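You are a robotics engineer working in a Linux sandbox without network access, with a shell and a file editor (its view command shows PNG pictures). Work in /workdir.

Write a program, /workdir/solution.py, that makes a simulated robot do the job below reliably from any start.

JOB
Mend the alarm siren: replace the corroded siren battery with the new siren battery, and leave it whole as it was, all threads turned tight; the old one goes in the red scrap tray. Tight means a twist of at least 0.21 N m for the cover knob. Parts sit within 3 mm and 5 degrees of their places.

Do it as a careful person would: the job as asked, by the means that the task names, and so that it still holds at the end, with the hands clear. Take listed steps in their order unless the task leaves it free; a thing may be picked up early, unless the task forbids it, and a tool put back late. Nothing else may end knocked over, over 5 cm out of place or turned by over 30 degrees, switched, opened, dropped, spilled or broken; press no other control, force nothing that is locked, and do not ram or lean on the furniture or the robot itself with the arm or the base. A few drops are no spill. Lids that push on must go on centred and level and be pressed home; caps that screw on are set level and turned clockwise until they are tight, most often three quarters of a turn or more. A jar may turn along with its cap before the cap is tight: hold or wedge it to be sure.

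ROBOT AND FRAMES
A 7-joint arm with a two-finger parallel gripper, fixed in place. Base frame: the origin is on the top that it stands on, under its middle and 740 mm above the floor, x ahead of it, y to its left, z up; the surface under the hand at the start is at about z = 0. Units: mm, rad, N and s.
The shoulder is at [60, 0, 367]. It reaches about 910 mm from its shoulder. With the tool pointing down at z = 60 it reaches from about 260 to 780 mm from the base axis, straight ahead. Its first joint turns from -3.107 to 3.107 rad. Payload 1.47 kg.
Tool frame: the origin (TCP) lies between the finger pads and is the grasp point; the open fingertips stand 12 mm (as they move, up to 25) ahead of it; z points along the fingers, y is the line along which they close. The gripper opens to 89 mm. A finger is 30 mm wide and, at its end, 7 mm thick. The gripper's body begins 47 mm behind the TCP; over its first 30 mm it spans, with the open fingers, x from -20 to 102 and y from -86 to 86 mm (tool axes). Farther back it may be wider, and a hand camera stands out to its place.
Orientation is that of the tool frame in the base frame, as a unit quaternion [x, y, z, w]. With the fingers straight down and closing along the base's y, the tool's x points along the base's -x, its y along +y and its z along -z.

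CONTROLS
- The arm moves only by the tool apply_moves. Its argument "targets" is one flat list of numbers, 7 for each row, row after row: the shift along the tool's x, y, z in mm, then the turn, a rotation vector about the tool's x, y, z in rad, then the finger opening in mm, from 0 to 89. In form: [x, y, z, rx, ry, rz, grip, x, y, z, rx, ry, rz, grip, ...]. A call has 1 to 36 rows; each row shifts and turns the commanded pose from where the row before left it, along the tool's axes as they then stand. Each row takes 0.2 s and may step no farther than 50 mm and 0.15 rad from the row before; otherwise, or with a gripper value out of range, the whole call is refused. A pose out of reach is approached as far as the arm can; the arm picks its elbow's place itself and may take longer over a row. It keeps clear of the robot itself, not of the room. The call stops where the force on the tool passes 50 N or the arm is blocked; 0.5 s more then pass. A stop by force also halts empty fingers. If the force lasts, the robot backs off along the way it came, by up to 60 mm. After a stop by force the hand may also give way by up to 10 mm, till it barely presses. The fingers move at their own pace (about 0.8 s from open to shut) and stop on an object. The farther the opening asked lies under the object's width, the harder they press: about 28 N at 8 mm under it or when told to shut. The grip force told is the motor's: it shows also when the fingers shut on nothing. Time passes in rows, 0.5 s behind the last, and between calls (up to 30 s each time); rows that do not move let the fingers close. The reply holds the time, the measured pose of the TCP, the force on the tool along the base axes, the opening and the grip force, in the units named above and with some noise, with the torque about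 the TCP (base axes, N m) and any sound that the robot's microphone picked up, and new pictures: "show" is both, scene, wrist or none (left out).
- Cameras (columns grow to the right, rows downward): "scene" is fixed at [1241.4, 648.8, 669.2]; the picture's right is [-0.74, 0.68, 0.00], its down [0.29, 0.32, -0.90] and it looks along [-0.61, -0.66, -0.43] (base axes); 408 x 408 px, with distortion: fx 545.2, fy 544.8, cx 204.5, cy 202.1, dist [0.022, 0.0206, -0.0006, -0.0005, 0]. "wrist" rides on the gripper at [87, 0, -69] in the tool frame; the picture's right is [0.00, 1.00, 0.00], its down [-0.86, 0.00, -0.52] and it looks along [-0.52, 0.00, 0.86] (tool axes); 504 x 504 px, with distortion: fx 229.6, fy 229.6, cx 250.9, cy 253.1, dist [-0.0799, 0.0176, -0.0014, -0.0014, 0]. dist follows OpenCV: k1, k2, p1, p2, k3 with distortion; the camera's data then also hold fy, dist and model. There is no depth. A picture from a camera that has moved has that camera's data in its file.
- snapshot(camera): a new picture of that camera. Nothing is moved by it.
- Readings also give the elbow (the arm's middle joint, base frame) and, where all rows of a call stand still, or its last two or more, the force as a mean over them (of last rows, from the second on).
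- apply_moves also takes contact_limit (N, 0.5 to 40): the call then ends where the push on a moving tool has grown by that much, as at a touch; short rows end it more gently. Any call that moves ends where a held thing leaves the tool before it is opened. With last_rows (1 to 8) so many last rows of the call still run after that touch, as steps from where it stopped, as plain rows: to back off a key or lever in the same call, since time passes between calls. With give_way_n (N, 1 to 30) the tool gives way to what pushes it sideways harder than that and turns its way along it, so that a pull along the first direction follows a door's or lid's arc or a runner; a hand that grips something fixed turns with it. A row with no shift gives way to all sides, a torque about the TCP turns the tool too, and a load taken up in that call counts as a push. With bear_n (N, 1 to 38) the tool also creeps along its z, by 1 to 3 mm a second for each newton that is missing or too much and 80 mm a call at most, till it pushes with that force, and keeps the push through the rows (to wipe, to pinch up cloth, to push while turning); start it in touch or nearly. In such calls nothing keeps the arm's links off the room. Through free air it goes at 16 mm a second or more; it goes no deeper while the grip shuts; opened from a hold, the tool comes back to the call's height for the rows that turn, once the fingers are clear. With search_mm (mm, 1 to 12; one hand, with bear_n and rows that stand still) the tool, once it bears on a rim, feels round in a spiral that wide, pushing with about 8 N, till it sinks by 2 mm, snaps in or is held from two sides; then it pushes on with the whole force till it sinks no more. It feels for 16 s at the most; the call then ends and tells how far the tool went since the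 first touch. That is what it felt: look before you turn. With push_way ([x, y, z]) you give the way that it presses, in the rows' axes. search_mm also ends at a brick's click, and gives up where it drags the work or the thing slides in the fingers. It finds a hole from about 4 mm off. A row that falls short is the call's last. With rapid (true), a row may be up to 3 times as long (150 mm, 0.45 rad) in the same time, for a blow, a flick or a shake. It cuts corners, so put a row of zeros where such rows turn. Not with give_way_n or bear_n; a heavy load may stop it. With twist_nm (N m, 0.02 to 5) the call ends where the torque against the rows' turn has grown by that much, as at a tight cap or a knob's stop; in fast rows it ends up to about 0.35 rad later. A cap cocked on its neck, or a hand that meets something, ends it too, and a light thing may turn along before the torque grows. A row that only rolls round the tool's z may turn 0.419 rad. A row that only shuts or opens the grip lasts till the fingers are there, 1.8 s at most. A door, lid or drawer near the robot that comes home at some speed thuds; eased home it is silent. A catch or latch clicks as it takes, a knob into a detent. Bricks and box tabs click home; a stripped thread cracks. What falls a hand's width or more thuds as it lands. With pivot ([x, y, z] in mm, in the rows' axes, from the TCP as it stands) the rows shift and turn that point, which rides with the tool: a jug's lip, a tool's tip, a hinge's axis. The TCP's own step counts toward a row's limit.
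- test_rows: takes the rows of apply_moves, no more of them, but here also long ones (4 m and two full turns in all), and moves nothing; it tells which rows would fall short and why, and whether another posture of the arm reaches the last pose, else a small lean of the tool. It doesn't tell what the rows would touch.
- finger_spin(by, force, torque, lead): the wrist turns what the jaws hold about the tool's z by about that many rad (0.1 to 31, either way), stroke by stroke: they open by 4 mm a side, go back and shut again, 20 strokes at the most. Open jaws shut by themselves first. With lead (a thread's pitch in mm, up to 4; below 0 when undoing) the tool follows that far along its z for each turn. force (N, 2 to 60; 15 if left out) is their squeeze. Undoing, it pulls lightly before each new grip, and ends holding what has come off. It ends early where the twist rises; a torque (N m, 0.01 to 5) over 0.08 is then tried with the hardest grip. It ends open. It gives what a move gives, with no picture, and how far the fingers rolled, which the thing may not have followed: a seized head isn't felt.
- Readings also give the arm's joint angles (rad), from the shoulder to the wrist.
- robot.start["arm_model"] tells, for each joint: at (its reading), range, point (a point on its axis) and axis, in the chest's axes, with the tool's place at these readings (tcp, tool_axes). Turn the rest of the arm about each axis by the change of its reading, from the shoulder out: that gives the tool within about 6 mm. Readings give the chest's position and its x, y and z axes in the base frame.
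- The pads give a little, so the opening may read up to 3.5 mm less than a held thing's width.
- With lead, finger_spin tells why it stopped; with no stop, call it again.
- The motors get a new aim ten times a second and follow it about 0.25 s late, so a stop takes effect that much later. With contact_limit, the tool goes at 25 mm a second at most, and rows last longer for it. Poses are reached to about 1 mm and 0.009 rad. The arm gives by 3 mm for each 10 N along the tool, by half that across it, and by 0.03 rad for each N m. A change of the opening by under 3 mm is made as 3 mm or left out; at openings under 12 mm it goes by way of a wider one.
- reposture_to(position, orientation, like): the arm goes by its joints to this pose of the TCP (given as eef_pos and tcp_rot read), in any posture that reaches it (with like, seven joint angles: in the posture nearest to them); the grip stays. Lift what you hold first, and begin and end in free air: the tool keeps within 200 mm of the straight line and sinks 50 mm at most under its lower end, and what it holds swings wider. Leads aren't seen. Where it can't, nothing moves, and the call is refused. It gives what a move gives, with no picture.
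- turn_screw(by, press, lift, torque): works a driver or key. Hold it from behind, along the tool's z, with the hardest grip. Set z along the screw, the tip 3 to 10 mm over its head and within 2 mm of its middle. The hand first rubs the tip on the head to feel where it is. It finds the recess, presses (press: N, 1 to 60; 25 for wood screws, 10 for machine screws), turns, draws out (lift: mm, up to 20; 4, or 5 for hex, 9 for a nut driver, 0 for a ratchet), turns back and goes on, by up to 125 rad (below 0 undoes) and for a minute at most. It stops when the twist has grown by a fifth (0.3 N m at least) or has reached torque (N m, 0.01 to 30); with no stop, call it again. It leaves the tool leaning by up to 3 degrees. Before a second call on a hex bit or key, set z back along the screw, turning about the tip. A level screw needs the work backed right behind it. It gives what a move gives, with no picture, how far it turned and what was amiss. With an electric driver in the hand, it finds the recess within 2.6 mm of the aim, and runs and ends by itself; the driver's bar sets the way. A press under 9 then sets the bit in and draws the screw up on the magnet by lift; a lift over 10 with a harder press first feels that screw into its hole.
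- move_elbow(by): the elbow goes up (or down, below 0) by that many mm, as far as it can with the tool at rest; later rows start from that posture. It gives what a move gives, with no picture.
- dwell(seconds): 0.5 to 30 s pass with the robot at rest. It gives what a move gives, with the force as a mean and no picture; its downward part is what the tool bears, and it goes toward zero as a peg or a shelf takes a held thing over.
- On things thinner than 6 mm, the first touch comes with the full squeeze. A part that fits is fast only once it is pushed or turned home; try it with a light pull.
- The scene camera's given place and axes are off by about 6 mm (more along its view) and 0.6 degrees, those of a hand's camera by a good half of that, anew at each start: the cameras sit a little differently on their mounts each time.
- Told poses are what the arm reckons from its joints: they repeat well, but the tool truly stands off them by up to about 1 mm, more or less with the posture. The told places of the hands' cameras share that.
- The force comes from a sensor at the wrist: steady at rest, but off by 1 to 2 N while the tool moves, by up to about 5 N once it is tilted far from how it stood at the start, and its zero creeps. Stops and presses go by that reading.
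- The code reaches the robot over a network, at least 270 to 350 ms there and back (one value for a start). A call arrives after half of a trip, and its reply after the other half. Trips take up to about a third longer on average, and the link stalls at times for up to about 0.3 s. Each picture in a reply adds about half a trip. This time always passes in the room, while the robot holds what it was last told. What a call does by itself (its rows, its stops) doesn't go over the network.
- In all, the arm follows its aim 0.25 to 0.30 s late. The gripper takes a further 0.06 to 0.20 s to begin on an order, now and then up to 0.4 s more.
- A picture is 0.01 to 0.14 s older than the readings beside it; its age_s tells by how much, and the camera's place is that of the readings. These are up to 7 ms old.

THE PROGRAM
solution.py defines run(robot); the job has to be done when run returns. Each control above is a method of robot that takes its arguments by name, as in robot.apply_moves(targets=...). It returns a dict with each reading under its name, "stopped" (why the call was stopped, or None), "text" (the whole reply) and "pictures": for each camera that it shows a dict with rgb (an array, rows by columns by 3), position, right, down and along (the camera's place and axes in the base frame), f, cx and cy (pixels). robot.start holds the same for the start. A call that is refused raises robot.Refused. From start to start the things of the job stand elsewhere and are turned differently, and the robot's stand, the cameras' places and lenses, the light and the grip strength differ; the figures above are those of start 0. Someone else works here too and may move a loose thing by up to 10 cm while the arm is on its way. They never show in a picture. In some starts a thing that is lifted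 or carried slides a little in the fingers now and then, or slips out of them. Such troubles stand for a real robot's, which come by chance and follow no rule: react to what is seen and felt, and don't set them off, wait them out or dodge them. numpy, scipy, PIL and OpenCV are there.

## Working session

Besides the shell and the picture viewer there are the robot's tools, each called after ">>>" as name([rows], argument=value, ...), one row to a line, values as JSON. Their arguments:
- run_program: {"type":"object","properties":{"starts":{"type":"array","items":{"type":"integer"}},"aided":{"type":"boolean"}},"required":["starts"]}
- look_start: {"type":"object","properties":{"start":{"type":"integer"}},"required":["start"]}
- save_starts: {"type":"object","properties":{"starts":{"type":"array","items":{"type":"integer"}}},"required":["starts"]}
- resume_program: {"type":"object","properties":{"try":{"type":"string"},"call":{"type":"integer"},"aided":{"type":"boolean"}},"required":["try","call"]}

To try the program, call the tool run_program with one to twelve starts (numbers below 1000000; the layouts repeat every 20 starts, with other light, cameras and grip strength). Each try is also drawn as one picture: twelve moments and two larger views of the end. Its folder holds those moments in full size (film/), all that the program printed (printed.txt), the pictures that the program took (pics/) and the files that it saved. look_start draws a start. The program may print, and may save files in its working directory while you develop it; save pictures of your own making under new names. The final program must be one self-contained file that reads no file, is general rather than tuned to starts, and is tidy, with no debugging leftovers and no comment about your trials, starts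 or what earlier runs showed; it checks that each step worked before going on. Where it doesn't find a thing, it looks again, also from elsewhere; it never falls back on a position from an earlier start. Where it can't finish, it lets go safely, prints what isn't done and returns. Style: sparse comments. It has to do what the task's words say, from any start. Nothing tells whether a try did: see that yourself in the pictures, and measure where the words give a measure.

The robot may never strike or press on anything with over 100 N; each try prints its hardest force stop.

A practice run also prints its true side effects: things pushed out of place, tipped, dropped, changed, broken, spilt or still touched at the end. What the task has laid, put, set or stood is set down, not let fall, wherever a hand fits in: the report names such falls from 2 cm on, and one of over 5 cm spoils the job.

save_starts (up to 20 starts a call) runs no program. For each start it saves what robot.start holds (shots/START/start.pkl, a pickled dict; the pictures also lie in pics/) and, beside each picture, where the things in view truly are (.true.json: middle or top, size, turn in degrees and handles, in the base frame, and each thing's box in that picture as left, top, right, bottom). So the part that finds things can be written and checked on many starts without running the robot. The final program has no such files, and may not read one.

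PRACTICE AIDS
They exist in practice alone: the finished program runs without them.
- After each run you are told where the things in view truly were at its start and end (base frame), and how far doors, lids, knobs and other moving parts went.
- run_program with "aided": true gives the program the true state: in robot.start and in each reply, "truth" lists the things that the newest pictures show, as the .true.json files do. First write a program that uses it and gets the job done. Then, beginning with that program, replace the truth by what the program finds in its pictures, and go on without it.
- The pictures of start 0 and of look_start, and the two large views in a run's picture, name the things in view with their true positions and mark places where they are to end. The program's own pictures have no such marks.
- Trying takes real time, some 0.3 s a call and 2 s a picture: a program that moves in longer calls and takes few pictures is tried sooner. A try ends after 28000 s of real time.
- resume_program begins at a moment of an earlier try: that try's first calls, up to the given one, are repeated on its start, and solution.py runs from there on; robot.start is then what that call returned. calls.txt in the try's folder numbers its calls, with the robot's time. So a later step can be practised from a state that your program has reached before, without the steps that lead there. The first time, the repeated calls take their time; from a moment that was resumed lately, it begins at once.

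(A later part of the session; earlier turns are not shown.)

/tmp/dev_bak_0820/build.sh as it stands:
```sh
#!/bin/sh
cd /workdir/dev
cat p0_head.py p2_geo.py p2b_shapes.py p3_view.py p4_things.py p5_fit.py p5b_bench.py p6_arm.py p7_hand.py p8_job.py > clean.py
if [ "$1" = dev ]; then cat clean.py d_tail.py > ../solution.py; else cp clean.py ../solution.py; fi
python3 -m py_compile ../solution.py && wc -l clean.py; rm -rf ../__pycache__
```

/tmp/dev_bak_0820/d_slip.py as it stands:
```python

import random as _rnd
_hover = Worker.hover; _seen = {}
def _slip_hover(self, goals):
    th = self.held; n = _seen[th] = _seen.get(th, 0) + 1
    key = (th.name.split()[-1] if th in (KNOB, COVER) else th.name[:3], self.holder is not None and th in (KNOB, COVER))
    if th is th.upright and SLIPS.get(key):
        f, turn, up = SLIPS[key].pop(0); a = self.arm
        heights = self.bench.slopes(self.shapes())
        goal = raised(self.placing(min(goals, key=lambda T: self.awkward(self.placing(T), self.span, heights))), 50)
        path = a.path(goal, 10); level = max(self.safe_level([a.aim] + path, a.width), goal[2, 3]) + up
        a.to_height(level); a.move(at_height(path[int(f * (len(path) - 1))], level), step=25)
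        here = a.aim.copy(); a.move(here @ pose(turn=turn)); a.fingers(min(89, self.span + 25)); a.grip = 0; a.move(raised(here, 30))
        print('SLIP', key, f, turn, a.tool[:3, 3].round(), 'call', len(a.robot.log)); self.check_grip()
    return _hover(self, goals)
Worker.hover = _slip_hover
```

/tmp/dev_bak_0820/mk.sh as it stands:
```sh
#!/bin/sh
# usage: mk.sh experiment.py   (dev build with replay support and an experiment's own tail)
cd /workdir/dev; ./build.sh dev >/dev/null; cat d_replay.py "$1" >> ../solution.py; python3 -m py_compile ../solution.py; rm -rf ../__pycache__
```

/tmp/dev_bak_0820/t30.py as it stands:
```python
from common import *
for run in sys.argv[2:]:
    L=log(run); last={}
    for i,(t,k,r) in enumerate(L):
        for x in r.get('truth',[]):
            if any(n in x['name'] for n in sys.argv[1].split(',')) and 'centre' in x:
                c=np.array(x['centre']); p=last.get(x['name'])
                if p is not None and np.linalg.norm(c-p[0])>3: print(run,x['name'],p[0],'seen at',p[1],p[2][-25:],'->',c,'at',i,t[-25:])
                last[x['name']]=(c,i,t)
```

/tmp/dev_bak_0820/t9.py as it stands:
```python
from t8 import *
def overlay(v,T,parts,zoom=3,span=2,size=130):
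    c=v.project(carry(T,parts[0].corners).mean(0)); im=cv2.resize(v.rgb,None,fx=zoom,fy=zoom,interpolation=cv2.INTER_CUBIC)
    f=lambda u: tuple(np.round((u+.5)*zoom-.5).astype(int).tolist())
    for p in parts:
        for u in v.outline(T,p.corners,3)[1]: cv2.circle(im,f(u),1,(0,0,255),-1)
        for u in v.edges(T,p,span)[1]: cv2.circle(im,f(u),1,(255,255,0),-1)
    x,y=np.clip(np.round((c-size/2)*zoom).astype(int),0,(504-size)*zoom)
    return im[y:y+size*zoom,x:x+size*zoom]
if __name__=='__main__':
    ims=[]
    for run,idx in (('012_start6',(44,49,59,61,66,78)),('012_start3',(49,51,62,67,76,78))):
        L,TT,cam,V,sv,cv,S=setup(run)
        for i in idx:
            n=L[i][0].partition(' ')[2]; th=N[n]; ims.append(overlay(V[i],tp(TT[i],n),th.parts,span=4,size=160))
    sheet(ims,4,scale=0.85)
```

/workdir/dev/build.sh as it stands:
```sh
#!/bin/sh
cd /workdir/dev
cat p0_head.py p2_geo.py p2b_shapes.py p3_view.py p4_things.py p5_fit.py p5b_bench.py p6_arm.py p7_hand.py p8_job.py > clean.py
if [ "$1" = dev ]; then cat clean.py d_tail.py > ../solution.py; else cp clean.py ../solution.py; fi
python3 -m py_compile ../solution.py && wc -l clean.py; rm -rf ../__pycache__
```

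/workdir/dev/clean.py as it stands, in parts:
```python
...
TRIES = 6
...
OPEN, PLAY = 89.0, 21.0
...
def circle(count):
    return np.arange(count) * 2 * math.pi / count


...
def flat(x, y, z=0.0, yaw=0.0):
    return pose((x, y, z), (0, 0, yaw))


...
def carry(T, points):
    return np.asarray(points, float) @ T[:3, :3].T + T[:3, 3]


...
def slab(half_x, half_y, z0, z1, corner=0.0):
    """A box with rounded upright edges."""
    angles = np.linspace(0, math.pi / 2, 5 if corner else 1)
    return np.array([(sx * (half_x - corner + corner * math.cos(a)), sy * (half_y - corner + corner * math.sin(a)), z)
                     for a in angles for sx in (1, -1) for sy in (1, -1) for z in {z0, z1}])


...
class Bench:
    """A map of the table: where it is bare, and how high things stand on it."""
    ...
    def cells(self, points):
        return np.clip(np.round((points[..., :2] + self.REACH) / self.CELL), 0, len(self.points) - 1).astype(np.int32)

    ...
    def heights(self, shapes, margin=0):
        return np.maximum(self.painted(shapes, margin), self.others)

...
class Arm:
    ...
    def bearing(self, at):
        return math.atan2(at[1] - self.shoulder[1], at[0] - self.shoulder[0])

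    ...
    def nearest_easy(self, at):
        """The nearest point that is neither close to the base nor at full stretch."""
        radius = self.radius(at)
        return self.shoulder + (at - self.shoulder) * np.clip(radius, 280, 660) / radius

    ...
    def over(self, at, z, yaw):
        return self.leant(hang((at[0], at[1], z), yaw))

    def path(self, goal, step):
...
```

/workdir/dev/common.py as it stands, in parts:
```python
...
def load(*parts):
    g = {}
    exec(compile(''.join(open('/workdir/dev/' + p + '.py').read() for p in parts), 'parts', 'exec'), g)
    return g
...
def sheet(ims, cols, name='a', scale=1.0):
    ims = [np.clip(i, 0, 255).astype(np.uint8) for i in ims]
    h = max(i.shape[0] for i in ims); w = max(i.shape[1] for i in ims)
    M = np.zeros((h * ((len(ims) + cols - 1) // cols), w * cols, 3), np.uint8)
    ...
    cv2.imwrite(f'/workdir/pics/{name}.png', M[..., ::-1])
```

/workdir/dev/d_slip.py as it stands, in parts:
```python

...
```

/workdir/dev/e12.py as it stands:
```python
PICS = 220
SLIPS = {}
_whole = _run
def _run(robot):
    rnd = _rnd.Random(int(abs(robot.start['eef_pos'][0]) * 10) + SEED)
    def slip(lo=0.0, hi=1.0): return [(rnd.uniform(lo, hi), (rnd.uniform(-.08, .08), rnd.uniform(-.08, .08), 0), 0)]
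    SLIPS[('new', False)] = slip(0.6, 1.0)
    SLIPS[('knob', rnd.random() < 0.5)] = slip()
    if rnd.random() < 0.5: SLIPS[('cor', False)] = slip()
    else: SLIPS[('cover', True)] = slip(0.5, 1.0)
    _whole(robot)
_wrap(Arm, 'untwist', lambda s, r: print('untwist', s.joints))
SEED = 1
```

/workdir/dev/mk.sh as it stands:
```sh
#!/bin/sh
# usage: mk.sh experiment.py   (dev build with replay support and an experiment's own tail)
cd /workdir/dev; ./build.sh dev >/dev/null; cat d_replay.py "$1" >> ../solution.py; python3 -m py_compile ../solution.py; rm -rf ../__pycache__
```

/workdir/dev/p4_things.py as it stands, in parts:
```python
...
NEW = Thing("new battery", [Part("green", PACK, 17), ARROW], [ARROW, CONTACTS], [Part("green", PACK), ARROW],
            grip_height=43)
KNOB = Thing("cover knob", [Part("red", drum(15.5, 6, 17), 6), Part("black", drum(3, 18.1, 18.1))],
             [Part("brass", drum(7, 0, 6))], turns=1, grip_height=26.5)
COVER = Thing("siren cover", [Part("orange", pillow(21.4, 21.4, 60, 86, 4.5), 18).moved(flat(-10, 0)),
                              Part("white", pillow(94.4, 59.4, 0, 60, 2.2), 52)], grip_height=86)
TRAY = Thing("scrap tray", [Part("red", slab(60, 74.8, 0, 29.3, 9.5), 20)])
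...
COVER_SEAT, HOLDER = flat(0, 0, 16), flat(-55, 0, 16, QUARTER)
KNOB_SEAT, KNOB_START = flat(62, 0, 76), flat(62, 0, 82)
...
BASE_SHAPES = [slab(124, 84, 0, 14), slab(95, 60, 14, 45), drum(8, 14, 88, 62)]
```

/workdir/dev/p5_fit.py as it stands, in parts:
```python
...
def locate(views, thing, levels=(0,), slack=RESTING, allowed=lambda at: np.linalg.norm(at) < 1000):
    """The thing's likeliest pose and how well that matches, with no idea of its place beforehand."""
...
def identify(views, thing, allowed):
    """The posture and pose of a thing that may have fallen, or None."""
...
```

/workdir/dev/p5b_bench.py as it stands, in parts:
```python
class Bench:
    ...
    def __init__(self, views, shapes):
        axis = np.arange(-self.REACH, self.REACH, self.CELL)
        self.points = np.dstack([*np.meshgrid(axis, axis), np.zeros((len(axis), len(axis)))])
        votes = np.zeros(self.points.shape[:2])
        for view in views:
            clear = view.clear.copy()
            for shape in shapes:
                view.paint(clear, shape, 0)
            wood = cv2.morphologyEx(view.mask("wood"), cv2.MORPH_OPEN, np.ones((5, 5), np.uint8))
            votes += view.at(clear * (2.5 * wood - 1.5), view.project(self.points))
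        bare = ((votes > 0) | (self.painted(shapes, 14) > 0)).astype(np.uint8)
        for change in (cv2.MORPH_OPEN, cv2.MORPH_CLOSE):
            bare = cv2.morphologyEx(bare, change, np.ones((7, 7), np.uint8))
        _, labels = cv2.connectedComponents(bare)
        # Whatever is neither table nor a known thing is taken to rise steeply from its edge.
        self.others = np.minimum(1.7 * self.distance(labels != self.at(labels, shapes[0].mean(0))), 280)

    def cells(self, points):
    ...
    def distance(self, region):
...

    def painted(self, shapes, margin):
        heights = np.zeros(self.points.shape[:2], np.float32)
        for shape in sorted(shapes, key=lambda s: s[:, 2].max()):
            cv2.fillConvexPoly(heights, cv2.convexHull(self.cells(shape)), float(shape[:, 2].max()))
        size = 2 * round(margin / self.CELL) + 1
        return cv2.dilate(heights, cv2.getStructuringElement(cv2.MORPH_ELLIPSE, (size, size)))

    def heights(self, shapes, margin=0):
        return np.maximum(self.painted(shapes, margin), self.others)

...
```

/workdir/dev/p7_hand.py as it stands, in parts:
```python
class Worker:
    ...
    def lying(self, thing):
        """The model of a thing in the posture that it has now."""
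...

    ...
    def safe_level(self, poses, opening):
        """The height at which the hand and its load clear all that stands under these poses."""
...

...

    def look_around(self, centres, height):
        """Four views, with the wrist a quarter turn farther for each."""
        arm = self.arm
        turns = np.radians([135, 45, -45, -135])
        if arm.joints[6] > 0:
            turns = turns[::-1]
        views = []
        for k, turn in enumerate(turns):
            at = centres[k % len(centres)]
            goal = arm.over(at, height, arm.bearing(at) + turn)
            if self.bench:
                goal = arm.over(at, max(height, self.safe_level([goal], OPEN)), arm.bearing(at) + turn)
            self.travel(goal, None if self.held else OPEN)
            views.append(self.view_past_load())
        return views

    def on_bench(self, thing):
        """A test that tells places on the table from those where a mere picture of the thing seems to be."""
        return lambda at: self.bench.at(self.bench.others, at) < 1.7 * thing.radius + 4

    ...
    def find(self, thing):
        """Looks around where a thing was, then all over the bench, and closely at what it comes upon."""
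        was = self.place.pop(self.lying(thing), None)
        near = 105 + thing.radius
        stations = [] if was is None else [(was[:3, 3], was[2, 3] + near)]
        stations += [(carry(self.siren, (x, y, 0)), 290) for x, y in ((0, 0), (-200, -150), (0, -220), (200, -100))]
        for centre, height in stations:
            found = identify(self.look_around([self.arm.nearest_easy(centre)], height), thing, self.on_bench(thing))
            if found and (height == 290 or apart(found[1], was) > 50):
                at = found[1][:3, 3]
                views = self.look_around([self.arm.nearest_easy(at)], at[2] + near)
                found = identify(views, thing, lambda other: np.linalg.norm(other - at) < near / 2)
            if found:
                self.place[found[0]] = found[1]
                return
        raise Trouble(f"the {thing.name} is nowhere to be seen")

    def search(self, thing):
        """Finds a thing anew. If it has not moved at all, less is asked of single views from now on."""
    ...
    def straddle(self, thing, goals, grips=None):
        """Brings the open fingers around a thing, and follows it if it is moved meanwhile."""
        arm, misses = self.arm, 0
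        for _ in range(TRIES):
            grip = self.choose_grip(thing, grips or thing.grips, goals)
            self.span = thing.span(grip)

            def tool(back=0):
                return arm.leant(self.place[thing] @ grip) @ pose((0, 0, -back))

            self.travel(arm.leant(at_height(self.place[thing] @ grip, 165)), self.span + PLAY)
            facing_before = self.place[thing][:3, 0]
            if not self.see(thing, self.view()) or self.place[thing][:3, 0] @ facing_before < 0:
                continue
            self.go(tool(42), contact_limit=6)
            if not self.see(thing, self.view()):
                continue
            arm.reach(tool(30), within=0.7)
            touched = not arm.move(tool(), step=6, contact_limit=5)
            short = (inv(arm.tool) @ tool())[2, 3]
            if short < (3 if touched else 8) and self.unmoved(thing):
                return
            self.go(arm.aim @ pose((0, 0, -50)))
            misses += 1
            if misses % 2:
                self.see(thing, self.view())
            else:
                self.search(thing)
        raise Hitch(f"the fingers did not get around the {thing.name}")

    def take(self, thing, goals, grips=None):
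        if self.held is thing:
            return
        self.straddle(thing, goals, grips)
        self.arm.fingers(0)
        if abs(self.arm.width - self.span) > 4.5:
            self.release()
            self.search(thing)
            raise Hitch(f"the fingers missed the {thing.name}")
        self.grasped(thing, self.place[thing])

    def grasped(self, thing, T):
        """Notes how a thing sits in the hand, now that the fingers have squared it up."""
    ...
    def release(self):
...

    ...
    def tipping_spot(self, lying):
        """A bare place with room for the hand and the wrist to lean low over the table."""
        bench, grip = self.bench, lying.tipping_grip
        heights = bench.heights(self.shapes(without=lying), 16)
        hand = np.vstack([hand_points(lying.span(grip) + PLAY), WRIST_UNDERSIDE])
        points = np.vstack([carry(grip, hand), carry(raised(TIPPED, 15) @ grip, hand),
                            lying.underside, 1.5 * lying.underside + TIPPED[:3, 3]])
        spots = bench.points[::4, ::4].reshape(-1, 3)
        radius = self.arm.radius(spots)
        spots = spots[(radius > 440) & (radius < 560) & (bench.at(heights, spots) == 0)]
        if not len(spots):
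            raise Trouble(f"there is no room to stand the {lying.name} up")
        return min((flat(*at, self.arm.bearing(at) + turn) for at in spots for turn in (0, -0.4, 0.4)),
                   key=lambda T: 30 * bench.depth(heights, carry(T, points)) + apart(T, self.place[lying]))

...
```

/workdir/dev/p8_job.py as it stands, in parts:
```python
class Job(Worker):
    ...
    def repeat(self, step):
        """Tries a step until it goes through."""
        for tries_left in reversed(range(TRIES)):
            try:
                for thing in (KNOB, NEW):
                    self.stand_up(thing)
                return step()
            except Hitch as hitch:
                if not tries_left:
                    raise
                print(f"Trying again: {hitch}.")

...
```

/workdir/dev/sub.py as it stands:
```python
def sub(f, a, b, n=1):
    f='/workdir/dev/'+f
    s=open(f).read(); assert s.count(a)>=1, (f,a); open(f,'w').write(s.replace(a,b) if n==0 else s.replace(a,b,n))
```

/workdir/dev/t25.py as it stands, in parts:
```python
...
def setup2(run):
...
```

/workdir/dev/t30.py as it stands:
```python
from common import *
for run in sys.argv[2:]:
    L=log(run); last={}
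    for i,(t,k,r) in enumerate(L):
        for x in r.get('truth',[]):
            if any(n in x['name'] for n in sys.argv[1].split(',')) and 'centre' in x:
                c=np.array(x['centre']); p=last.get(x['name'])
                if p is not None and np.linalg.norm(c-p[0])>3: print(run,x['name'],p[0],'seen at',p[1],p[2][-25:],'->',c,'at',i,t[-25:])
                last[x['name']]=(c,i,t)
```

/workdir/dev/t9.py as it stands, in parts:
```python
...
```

View /workdir/pics/a.png

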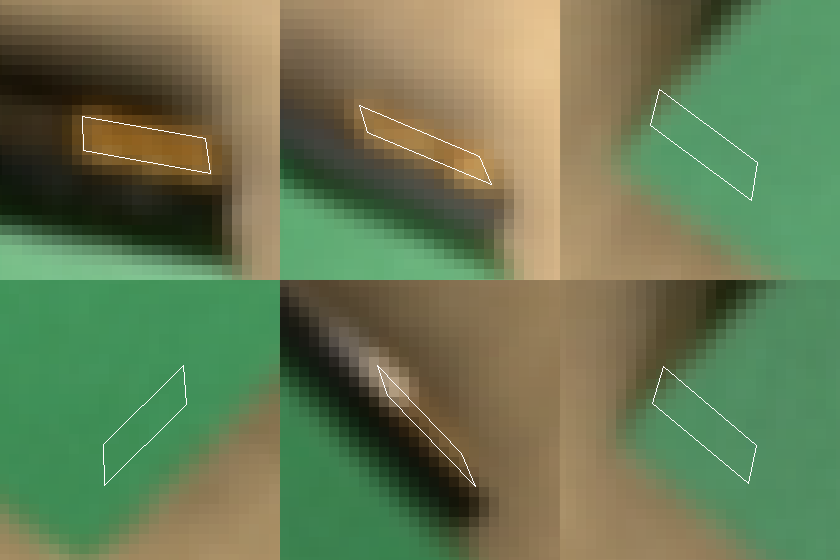

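```bash
cd /workdir/dev; cat > /tmp/ed.py <<'E'
import sys; sys.path.insert(0,'/workdir/dev')
from sub import sub
sub('p7_hand.py','''    def look_around(self, centres, height):
        """Four views, with the wrist a quarter turn farther for each."""''','''    def look_around(self, centres, height, aside=0.0):
        """Four views, with the wrist a quarter turn farther for each. From aside they show a thing's flanks."""''')
sub('p7_hand.py','''            at = centres[k % len(centres)]
            goal = arm.over(at, height, arm.bearing(at) + turn)
            if self.bench:
                goal = arm.over(at, max(height, self.safe_level([goal], OPEN)), arm.bearing(at) + turn)
''','''            centre = centres[k % len(centres)]
            at = arm.nearest_easy(carry(flat(*centre, arm.bearing(centre) + turn), (aside, 0, 0)))
            goal = arm.over(at, height, arm.bearing(at) + turn)
            if self.bench:
                goal = arm.over(at, max(height, self.safe_level([goal], OPEN)), arm.bearing(at) + turn)
''')
sub('p7_hand.py','''            found = identify(self.look_around([self.arm.nearest_easy(centre)], height), thing, self.on_bench(thing))
''','''            found = identify(self.look_around([centre], height, 55), thing, self.on_bench(thing))
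''')
sub('p7_hand.py','''self.look_around([self.arm.nearest_easy(at)], at[2] + near)''','''self.look_around([at], at[2] + near, 55)''')
sub('p7_hand.py','''            self.release()
            self.search(lying)
        if lying.round:
''','''            self.release()
            self.find(lying.upright)
            if lying not in self.place:
                return
        if lying.round:
''')
sub('p7_hand.py','''        for _ in range(TRIES):
            if self.lying(thing) in''','''        for _ in range(2 * TRIES):
            if self.lying(thing) in''')
sub('p8_job.py','reversed(range(TRIES))','reversed(range(2 * TRIES))')
E
python3 /tmp/ed.py; ./build.sh; cat common.py | head -40; ls /workdir/runs | tail -30
```

```text
1302 clean.py
import pickle, sys, os, math, numpy as np, cv2
np.set_printoptions(precision=2, suppress=True, linewidth=220)
def load(*parts):
    g = {}
    exec(compile(''.join(open('/workdir/dev/' + p + '.py').read() for p in parts), 'parts', 'exec'), g)
    return g
def log(run): return pickle.load(open(f'/workdir/runs/{run}/log.pkl', 'rb'))
def truths(L):
    T = {}; out = []
    for tag, kw, r in L:
        T = dict(T)
        for t in r.get('truth', []): T[t['name']] = t
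        out.append(T)
    return out
def sheet(ims, cols, name='a', scale=1.0):
    ims = [np.clip(i, 0, 255).astype(np.uint8) for i in ims]
    h = max(i.shape[0] for i in ims); w = max(i.shape[1] for i in ims)
    M = np.zeros((h * ((len(ims) + cols - 1) // cols), w * cols, 3), np.uint8)
    for k, i in enumerate(ims): M[h * (k // cols):h * (k // cols) + i.shape[0], w * (k % cols):w * (k % cols) + i.shape[1]] = i
    if scale != 1: M = cv2.resize(M, None, fx=scale, fy=scale, interpolation=cv2.INTER_AREA if scale < 1 else cv2.INTER_CUBIC)
    cv2.imwrite(f'/workdir/pics/{name}.png', M[..., ::-1])
028_start115
028_start3
029_start200
029_start201
029_start202
029_start203
029_start205
029_start206
029_start207
029_start215
029_start216
029_start217
029_start218
029_start219
030_start300
030_start303
030_start305
030_start309
031_start303
031_start306
031_start309
031_start317
032_start309
033_start303
034_start402
034_start403
034_start408
034_start409
034_start410
034_start415
```

```bash
cd /workdir/dev; cat > t34.py <<'E'
from t25 import *
ims=[]
for run in sys.argv[1:]:
    L,TT,cam,V,S=setup2(run); sv=[V[i] for i in V if L[i][0].startswith('survey.look')][:8]
    place={COVER:S@COVER_SEAT,KNOB:S@KNOB_SEAT}
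    for th in (NEW,TRAY): place[th]=locate(sv[:4],th)[0]
    shapes=[carry(S,s) for s in BASE_SHAPES]+[carry(T,p.corners) for th,T in place.items() for p in th.parts]
    b=Bench(sv,shapes); h=b.heights(shapes)
    im=cv2.applyColorMap(np.clip(h*0.9,0,255).astype(np.uint8),cv2.COLORMAP_JET)[...,::-1].copy(); im[h==0]=(190,160,110)
    t=TT[max(TT)] if isinstance(TT,dict) else TT[-1]
    lf=[x for x in L[0][2].get('truth',[]) if x['name']=='leaflet']
    print(run,lf)
    for x in lf:
        c=carry(flat(*x['centre'][:2],0,math.radians(x['yaw'])),slab(x['size'][0]/2,x['size'][1]/2,0,0)); cv2.polylines(im,[cv2.convexHull(b.cells(c))],True,(255,255,255),1)
    cv2.circle(im,tuple(b.cells(np.zeros(3)).tolist()),5,(0,0,0),-1)
    c=b.cells(S[:3,3]); im=np.pad(im,((150,150),(150,150),(0,0)))[c[1]+20:c[1]+280,c[0]+20:c[0]+280][::-1]; ims.append(cv2.resize(im,None,fx=1.5,fy=1.5,interpolation=cv2.INTER_NEAREST))
sheet(ims,3)
E
python3 t34.py 034_start409 034_start403 034_start408 034_start402 034_start410 034_start415 2>&1 | cut -c1-260
```

```text
034_start409 [{'name': 'leaflet', 'centre': [331.0, -596.0, 133.0], 'size': [420.0, 193.0, 265.0], 'yaw': 175.0, 'tilt': 0, 'foot_top_z': [0.0, 265.0]}]
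034_start403 []
034_start408 []
034_start402 []
034_start410 [{'name': 'leaflet', 'centre': [732.0, -47.0, 133.0], 'size': [420.0, 193.0, 265.0], 'yaw': -130.0, 'tilt': 0, 'foot_top_z': [0.0, 265.0]}]
034_start415 [{'name': 'leaflet', 'centre': [399.0, -433.0, 133.0], 'size': [420.0, 193.0, 265.0], 'yaw': -174.0, 'tilt': 0, 'foot_top_z': [0.0, 265.0]}]
```

View /workdir/pics/a.png

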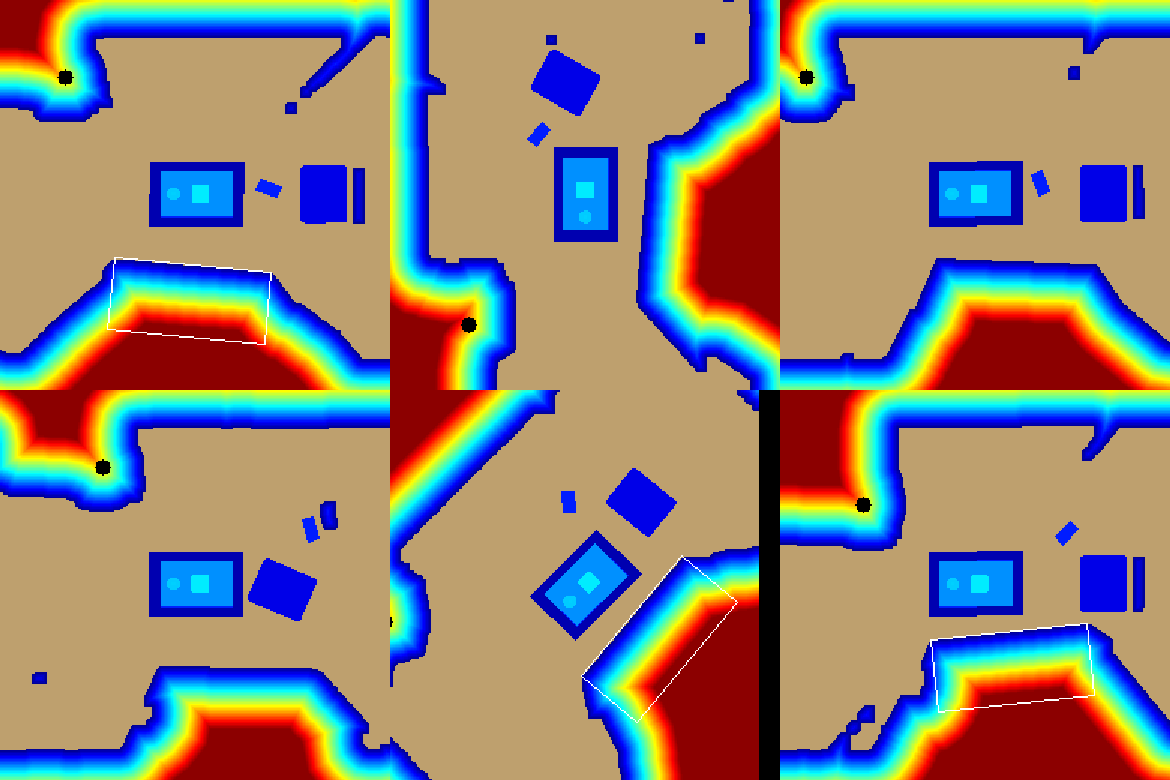

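```bash
cd /workdir/dev; python3 t30.py leaflet 034_start409 | cut -c1-250 | head -20; ls /workdir/runs/034_start409
```

```text
034_start409 leaflet [ 331. -596.  133.] seen at 105 ook_around.view_past_load -> [ 341. -543.  133.] at 106 ok_around.travel.cross.go
034_start409 leaflet [ 341. -545.  133.] seen at 266 ver.hover.travel.cross.go -> [ 395. -549.  133.] at 267 ver.hover.travel.cross.go
calls.txt
film
film.png
log.pkl
pics
printed.txt
solution.py
trace.txt
```

```bash
cd /workdir/dev; cat > /tmp/ed.py <<'E'
import sys; sys.path.insert(0,'/workdir/dev')
from sub import sub
sub('p5b_bench.py','''        # Whatever is neither table nor a known thing is taken to rise steeply from its edge.
        self.others = np.minimum(1.7 * self.distance(labels != self.at(labels, shapes[0].mean(0))), 280)
''','''        middle = shapes[0].mean(0)
        strange = labels != self.at(labels, middle)
        self.off_table = self.distance(strange)
        # Whatever is neither table nor a known thing is taken to rise steeply from the edge that faces the siren.
        away = (self.points - middle) / np.linalg.norm(self.points - middle, axis=-1, keepdims=True)
        behind = [self.at(strange, self.points - step * away) for step in np.arange(0, 165, self.CELL)]
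        self.others = (1.7 * self.CELL * np.logical_and.accumulate(behind).sum(0)).astype(np.float32)
''')
sub('p5b_bench.py','''(self.painted(shapes, 14) > 0))''','''(self.widened(self.painted(shapes), 14) > 0))''')
sub('p5b_bench.py','''    def painted(self, shapes, margin):
''','''    def painted(self, shapes):
''')
sub('p5b_bench.py','''        size = 2 * round(margin / self.CELL) + 1
''','''        return heights

    def widened(self, heights, margin):
        size = 2 * round(margin / self.CELL) + 1
''')
sub('p5b_bench.py','return np.maximum(self.painted(shapes, margin), self.others)','return self.widened(np.maximum(self.painted(shapes), self.others), margin)')
sub('p7_hand.py','self.bench.at(self.bench.others, at) < 1.7 * thing.radius + 4','self.bench.at(self.bench.off_table, at) < thing.radius + 3')
sub('p7_hand.py','heights = bench.heights(self.shapes(without=lying), 16)','heights = bench.heights(self.shapes(without=lying), 24)')
E
python3 /tmp/ed.py; ./build.sh; python3 t34.py 034_start409 034_start403 034_start408 034_start402 034_start410 034_start415 >/dev/null
```

```text
1310 clean.py
```

View /workdir/pics/a.png

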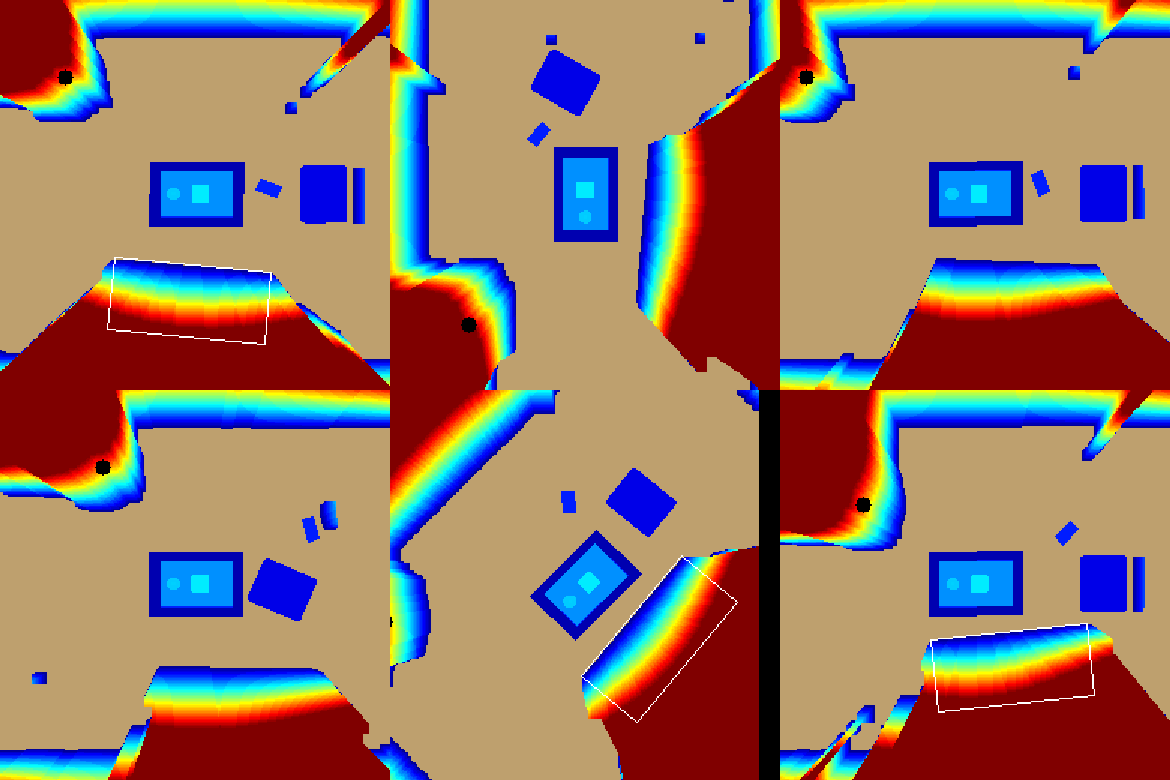

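```bash
cd /workdir/dev; sed -i 's/^SEED = .*/SEED = 1/' e12.py; cat d_slip.py e12.py > e12x.py; ./mk.sh e12x.py
```

```text
(no output)
```

>>> run_program(starts=[403,408,409,421,424,431], aided=true)

```text
start 403: the program ran to its end; ended at 1227 s after 350 calls; force stops 0; side effects: none; picture: runs/035_start403/film.png
truly, at the start (base frame, mm): new siren battery middle [186.0, 508.0, 22.0], turned 137.0 degrees; siren cover middle [310.0, 350.0, 59.0], turned -90.0 degrees; cover knob middle [310.0, 288.0, 85.0], turned -90.0 degrees; scrap top [257.0, 648.0, 4.0], turned 60.0 degrees; red scrap tray middle [257.0, 648.0, 15.0], turned 60.0 degrees
truly, at the end (base frame, mm): new siren battery middle [490.0, 41.0, 17.0], turned 86.0 degrees; siren cover middle [36.0, 417.0, 43.0], turned -90.0 degrees; cover knob middle [184.0, 348.0, 9.0], turned 84.0 degrees; corroded siren battery middle [256.0, 648.0, 19.0], turned -79.0 degrees; scrap top [258.0, 652.0, 4.0], turned 62.0 degrees; leaflet middle [565.0, 264.0, 133.0], turned -94.0 degrees
SLIP ('knob', False) 0.628136078209587 (-0.042522941349390886, -0.04676805805430039, 0) [234. 324. 177.] call 35
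   FOUND cover knob posture 0 (31.0 269.7 0.0 y-24.6 t0.0) ([31.0, 270.0, 9.0], 43.0, 0)
Trying again: the cover knob slipped out of the fingers.
   FOUND cover knob posture 0 (31.2 269.5 0.0 y-11.9 t0.0) ([31.0, 270.0, 9.0], 43.0, 0)
   FOUND siren cover posture 0 (41.6 413.9 0.0 y-83.9 t0.0) ([41.0, 414.0, 43.0], -84.0, 0)
Trying again: the siren cover slipped out of the fingers.
untwist [1.539, -0.054, 0.073, 1.984, 0.005, 1.211, -0.003]
SLIP ('cor', False) 0.6338449986872321 (-0.05133261426585754, -0.06274936459809675, 0) [277. 559. 139.] call 146
   FOUND corroded battery posture 2 (271.5 510.2 0.0 y-49.7 t0.0) ([272.0, 512.0, 15.0], -82.0, 90)
Trying again: the corroded battery has tipped over.
SLIP ('new', False) 0.6785725100526125 (-0.062165478258439766, -0.07957779809181476, 0) [269. 439. 139.] call 189
   FOUND new battery posture 2 (300.4 531.0 0.0 y-4.1 t0.0) ([300.0, 532.0, 15.0], -45.0, 90)
Trying again: the new battery has tipped over.
   FOUND new battery posture 2 (473.0 -168.2 0.0 y-22.0 t0.0) ([473.0, -168.0, 15.0], -64.0, 90)
   FOUND new battery posture 0 (558.0 -205.4 0.0 y67.4 t0.0) ([559.0, -204.0, 22.0], -22.0, 0)
   FOUND new battery posture 2 (484.6 43.4 2.1 y111.9 t0.0) ([485.0, 43.0, 17.0], 85.0, 87)
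Trying again: the new battery has tipped over.
Trying again: the hand met something on its way.
Trying again: the hand met something on its way.
Trying again: the hand met something on its way.
   FOUND new battery posture 2 (485.7 41.8 0.0 y110.4 t0.0) ([486.0, 43.0, 17.0], 85.0, 87)
Trying again: the hand met something on its way.
Trying again: the hand met something on its way.
Trying again: the hand met something on its way.
Trying again: the hand met something on its way.
Trying again: the hand met something on its way.
Trying again: the hand met something on its way.
Stopped: the hand met something on its way. Not done: fit the new battery, fit the cover, screw the knob on tight, check the result.

start 408: the program ran to its end; ended at 1211 s after 355 calls; force stops 0; side effects: none; picture: runs/035_start408/film.png
truly, at the start (base frame, mm): new siren battery middle [624.0, -281.0, 22.0], turned 18.0 degrees; siren cover middle [450.0, -310.0, 59.0], turned 180.0 degrees; cover knob middle [388.0, -310.0, 85.0], turned 180.0 degrees; scrap top [790.0, -310.0, 4.0], turned 180.0 degrees
truly, at the end (base frame, mm): siren cover middle [450.0, -311.0, 59.0], turned 180.0 degrees; cover knob middle [388.0, -310.0, 85.0], turned -124.0 degrees; corroded siren battery middle [769.0, -303.0, 19.0], turned -80.0 degrees; scrap top [790.0, -310.0, 4.0], turned 180.0 degrees; red scrap tray middle [790.0, -310.0, 15.0], turned 180.0 degrees; leaflet middle [554.0, -585.0, 133.0], turned 178.0 degrees
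untwist [-0.625, -0.054, -0.051, 1.984, -0.002, 1.215, 0.002]
SLIP ('cor', False) 0.17323160613829014 (0.06938432814321187, 0.01008040335696389, 0) [ 553. -309.  144.] call 85
   FOUND corroded battery posture 2 (634.0 -355.6 0.0 y142.7 t0.0) ([632.0, -357.0, 15.0], -172.0, 90)
Trying again: the corroded battery has tipped over.
   FOUND corroded battery posture 2 (668.4 -427.0 0.0 y137.9 t0.0) ([667.0, -428.0, 15.0], -178.0, 90)
SLIP ('new', False) 0.9179279411676968 (0.028077710782642, -0.07171615829374106, 0) [ 520. -306.  139.] call 158
   FOUND new battery posture 2 (505.9 -332.0 32.2 y167.1 t0.0) ([506.0, -332.0, 47.0], -94.0, 90)
Trying again: the new battery has tipped over.
   FOUND new battery posture 2 (232.2 -408.5 0.0 y-90.3 t0.0) ([232.0, -408.0, 15.0], -132.0, 90)
   FOUND new battery posture 0 (229.9 -501.4 0.0 y0.4 t0.0) ([232.0, -501.0, 22.0], -89.0, 0)
SLIP ('knob', True) 0.14250262878298015 (-0.07025450126236807, 0.026068428111398437, 0) [ 258. -295.  188.] call 294
   FOUND cover knob posture 0 (259.7 -295.5 0.0 y-0.3 t0.0) ([260.0, -296.0, 9.0], -96.0, 0)
Trying again: the cover knob slipped out of the fingers.
knob height 0.0973673172348839
The siren is mended, and the corroded battery is in the scrap tray.

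start 409: the program ran to its end; ended at 1172 s after 353 calls; force stops 0; side effects: none; picture: runs/035_start409/film.png
truly, at the start (base frame, mm): new siren battery middle [544.0, -295.0, 22.0], turned -112.0 degrees; siren cover middle [350.0, -310.0, 59.0], turned 180.0 degrees; cover knob middle [288.0, -310.0, 85.0], turned 180.0 degrees; scrap top [690.0, -310.0, 4.0], turned 180.0 degrees; leaflet middle [331.0, -596.0, 133.0], turned 175.0 degrees
truly, at the end (base frame, mm): siren cover middle [350.0, -310.0, 59.0], turned 180.0 degrees; cover knob middle [288.0, -310.0, 85.0], turned 57.0 degrees; corroded siren battery middle [692.0, -310.0, 26.0], turned -116.0 degrees; scrap top [690.0, -310.0, 4.0], turned 180.0 degrees; red scrap tray middle [690.0, -310.0, 15.0], turned 180.0 degrees
SLIP ('knob', False) 0.3864013978425461 (-0.020861505021738884, -0.01863268509674025, 0) [ 228. -318.  164.] call 37
   FOUND cover knob posture 0 (180.9 -352.9 0.0 y64.2 t0.0) ([181.0, -353.0, 9.0], 88.0, 0)
Trying again: the cover knob slipped out of the fingers.
   FOUND siren cover posture 0 (350.9 -309.7 16.4 y-179.9 t0.0) ([351.0, -310.0, 59.0], 180.0, 0)
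Trying again: the siren cover slipped out of the fingers.
SLIP ('new', False) 0.818226013512475 (-0.06257335733165759, -0.025071271304305857, 0) [ 430. -308.  139.] call 156
   FOUND new battery posture 4 (568.4 -226.8 0.0 y27.9 t0.0) ([568.0, -227.0, 15.0], -107.0, 90)
Trying again: the new battery has tipped over.
   FOUND new battery posture 4 (8.5 -440.6 0.0 y-119.8 t0.0) ([9.0, -440.0, 15.0], 102.0, 90)
   FOUND new battery posture 0 (-35.8 -523.2 0.0 y150.0 t0.0) ([-37.0, -522.0, 22.0], 60.0, 0)
SLIP ('cover', True) 0.6396483965552533 (0.07703734007011741, -0.05914993524732145, 0) [ 366. -227.  224.] call 279
   FOUND siren cover posture 0 (382.4 -218.8 23.0 y-177.6 t22.2) ([381.0, -202.0, 62.0], -178.0, 22)
Trying again: the siren cover slipped out of the fingers.
knob height 0.2751120564315812
The siren is mended, and the corroded battery is in the scrap tray.

start 421: the program ran to its end; ended at 1456 s after 465 calls; force stops 0; side effects: none; picture: runs/035_start421/film.png
truly, at the start (base frame, mm): new siren battery middle [556.0, -71.0, 22.0], turned -150.0 degrees; siren cover middle [450.0, -260.0, 59.0], turned 180.0 degrees; cover knob middle [388.0, -260.0, 85.0], turned 180.0 degrees; scrap top [722.0, -236.0, 4.0], turned 15.0 degrees; red scrap tray middle [722.0, -236.0, 15.0], turned 15.0 degrees
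truly, at the end (base frame, mm): siren cover middle [450.0, -261.0, 59.0], turned -180.0 degrees; cover knob middle [388.0, -260.0, 85.0], turned 120.0 degrees; corroded siren battery middle [724.0, -236.0, 26.0], turned -110.0 degrees; scrap top [722.0, -236.0, 4.0], turned 15.0 degrees; red scrap tray middle [722.0, -236.0, 15.0], turned 15.0 degrees; leaflet middle [521.0, -519.0, 133.0], turned -163.0 degrees
untwist [-0.621, -0.054, 0.031, 1.986, -0.002, 1.21, 0.0]
SLIP ('knob', False) 0.06563543899578694 (0.02411325616515768, -0.030317725800401124, 0) [ 376. -263.  165.] call 40
   FOUND cover knob posture 2 (213.0 -464.0 0.0 y23.7 t0.0)
Trying again: the cover knob has tipped over.
   FOUND cover knob posture 2 (184.0 -423.3 0.0 y6.8 t0.0) ([184.0, -423.0, 9.0], 57.0, 180)
   FOUND cover knob posture 1 (172.5 -522.6 0.0 y-95.4 t0.0) ([173.0, -523.0, 15.0], -7.0, 90)
   FOUND cover knob posture 0 (116.7 -558.6 0.0 y-82.8 t0.0) ([117.0, -559.0, 9.0], 141.0, 0)
Trying again: the cover knob has tipped over.
SLIP ('new', False) 0.8079686358444225 (0.06306148997479834, -0.025024721371859883, 0) [ 514. -224.  140.] call 269
   FOUND new battery posture 2 (538.6 -63.5 0.0 y-42.2 t0.0) ([539.0, -63.0, 15.0], -80.0, 90)
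Trying again: the new battery has tipped over.
   FOUND new battery posture 2 (569.3 55.1 0.0 y-16.6 t0.0) ([569.0, 56.0, 15.0], -58.0, 90)
   FOUND new battery posture 0 (656.0 27.3 0.0 y72.5 t0.0) ([657.0, 30.0, 22.0], -18.0, 0)
SLIP ('cover', True) 0.7371073643220081 (0.050332315811835046, -0.05168253994253473, 0) [ 434. -197.  223.] call 386
   FOUND siren cover posture 0 (451.4 -158.3 12.5 y178.4 t11.8) ([452.0, -149.0, 54.0], 178.0, 12)
Trying again: the siren cover slipped out of the fingers.
knob height -0.4932597532954759
The siren is mended, and the corroded battery is in the scrap tray.

start 424: the program ran to its end; ended at 1075 s after 329 calls; force stops 0; side effects: none; picture: runs/035_start424/film.png
truly, at the start (base frame, mm): new siren battery middle [466.0, -180.0, 22.0], turned 98.0 degrees; siren cover middle [250.0, -210.0, 59.0], turned 180.0 degrees; cover knob middle [188.0, -210.0, 85.0], turned -180.0 degrees; scrap top [590.0, -210.0, 4.0], turned -180.0 degrees; leaflet middle [212.0, -459.0, 133.0], turned -175.0 degrees
truly, at the end (base frame, mm): siren cover middle [249.0, -211.0, 59.0], turned 180.0 degrees; cover knob middle [188.0, -210.0, 85.0], turned -113.0 degrees; corroded siren battery middle [591.0, -214.0, 26.0], turned -157.0 degrees; scrap top [590.0, -210.0, 4.0], turned -180.0 degrees; red scrap tray middle [590.0, -210.0, 15.0], turned -180.0 degrees
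SLIP ('new', False) 0.8591559066261136 (-0.02312338044250456, 0.0028746211368612523, 0) [ 386. -194.  139.] call 105
   FOUND new battery posture 3 (454.8 -153.8 0.0 y39.8 t0.0) ([454.0, -154.0, 31.0], 131.0, 90)
Trying again: the new battery has tipped over.
   FOUND new battery posture 3 (617.1 -55.8 0.0 y18.0 t0.0) ([616.0, -56.0, 31.0], 107.0, 90)
   FOUND new battery posture 0 (693.6 -32.4 0.0 y-160.8 t0.0) ([691.0, -33.0, 22.0], 109.0, 0)
SLIP ('cover', True) 0.990016724076909 (0.06216466263620875, 0.03934773140443784, 0) [ 255. -202.  224.] call 223
   FOUND siren cover posture 0 (264.5 -188.7 24.8 y175.8 t9.3) ([266.0, -181.0, 67.0], 176.0, 9)
Trying again: the siren cover slipped out of the fingers.
SLIP ('knob', True) 0.5263796228554057 (-0.01623671244323069, -0.03685888472815632, 0) [ 303. -163.  189.] call 265
   FOUND cover knob posture 0 (301.0 -161.0 76.0 y4.0 t0.0) ([300.0, -161.0, 85.0], -73.0, 0)
Trying again: the cover knob slipped out of the fingers.
feel_in [ 188.5 -210.4  108.5]
knob height 0.0934474656738189
The siren is mended, and the corroded battery is in the scrap tray.

start 431: the program ran to its end; ended at 1397 s after 439 calls; force stops 0; side effects: none; picture: runs/035_start431/film.png
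truly, at the start (base frame, mm): new siren battery middle [571.0, -328.0, 22.0], turned 130.0 degrees; siren cover middle [350.0, -310.0, 59.0], turned 180.0 degrees; cover knob middle [288.0, -310.0, 85.0], turned 180.0 degrees; scrap top [690.0, -310.0, 4.0], turned 180.0 degrees; leaflet middle [277.0, -588.0, 133.0], turned -171.0 degrees
truly, at the end (base frame, mm): siren cover middle [349.0, -311.0, 59.0], turned 180.0 degrees; cover knob middle [288.0, -310.0, 85.0], turned 129.0 degrees; corroded siren battery middle [687.0, -310.0, 19.0], turned -173.0 degrees; scrap top [690.0, -310.0, 4.0], turned 180.0 degrees; red scrap tray middle [690.0, -310.0, 15.0], turned 180.0 degrees
SLIP ('knob', False) 0.9180307145219584 (-0.02784378732547598, 0.07611265256734435, 0) [ 151. -330.  164.] call 35
   FOUND cover knob posture 2 (172.8 -329.5 0.0 y2.1 t0.0) ([173.0, -329.0, 9.0], 176.0, 180)
Trying again: the cover knob has tipped over.
   FOUND cover knob posture 2 (-8.8 -440.2 0.0 y2.0 t0.0) ([-9.0, -440.0, 9.0], 172.0, 180)
   FOUND cover knob posture 1 (-61.1 -524.5 0.0 y-119.9 t0.0) ([-61.0, -524.0, 15.0], 148.0, 90)
   FOUND cover knob posture 0 (-128.5 -594.4 0.0 y29.4 t0.0) ([-128.0, -594.0, 9.0], 120.0, 0)
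SLIP ('cor', False) 0.09824516132863981 (-0.0107026858501416, -0.06049125758712594, 0) [ 434. -310.  139.] call 208
   FOUND corroded battery posture 2 (524.3 -279.5 0.0 y129.5 t0.0) ([522.0, -280.0, 15.0], 170.0, 90)
Trying again: the corroded battery has tipped over.
SLIP ('new', False) 0.9904714471066506 (-0.02148410940352543, 0.057503919616184715, 0) [ 414. -312.  139.] call 265
   FOUND new battery posture 2 (393.5 -306.1 32.1 y-173.0 t0.0) ([394.0, -306.0, 47.0], 133.0, 90)
Trying again: the new battery has tipped over.
   FOUND new battery posture 2 (-23.7 -439.6 0.0 y-124.0 t0.0) ([-23.0, -440.0, 15.0], -165.0, 90)
   FOUND new battery posture 0 (-76.6 -515.5 0.0 y-35.0 t0.0) ([-75.0, -516.0, 22.0], -125.0, 0)
knob height -1.0543048806207906
The siren is mended, and the corroded battery is in the scrap tray.
```

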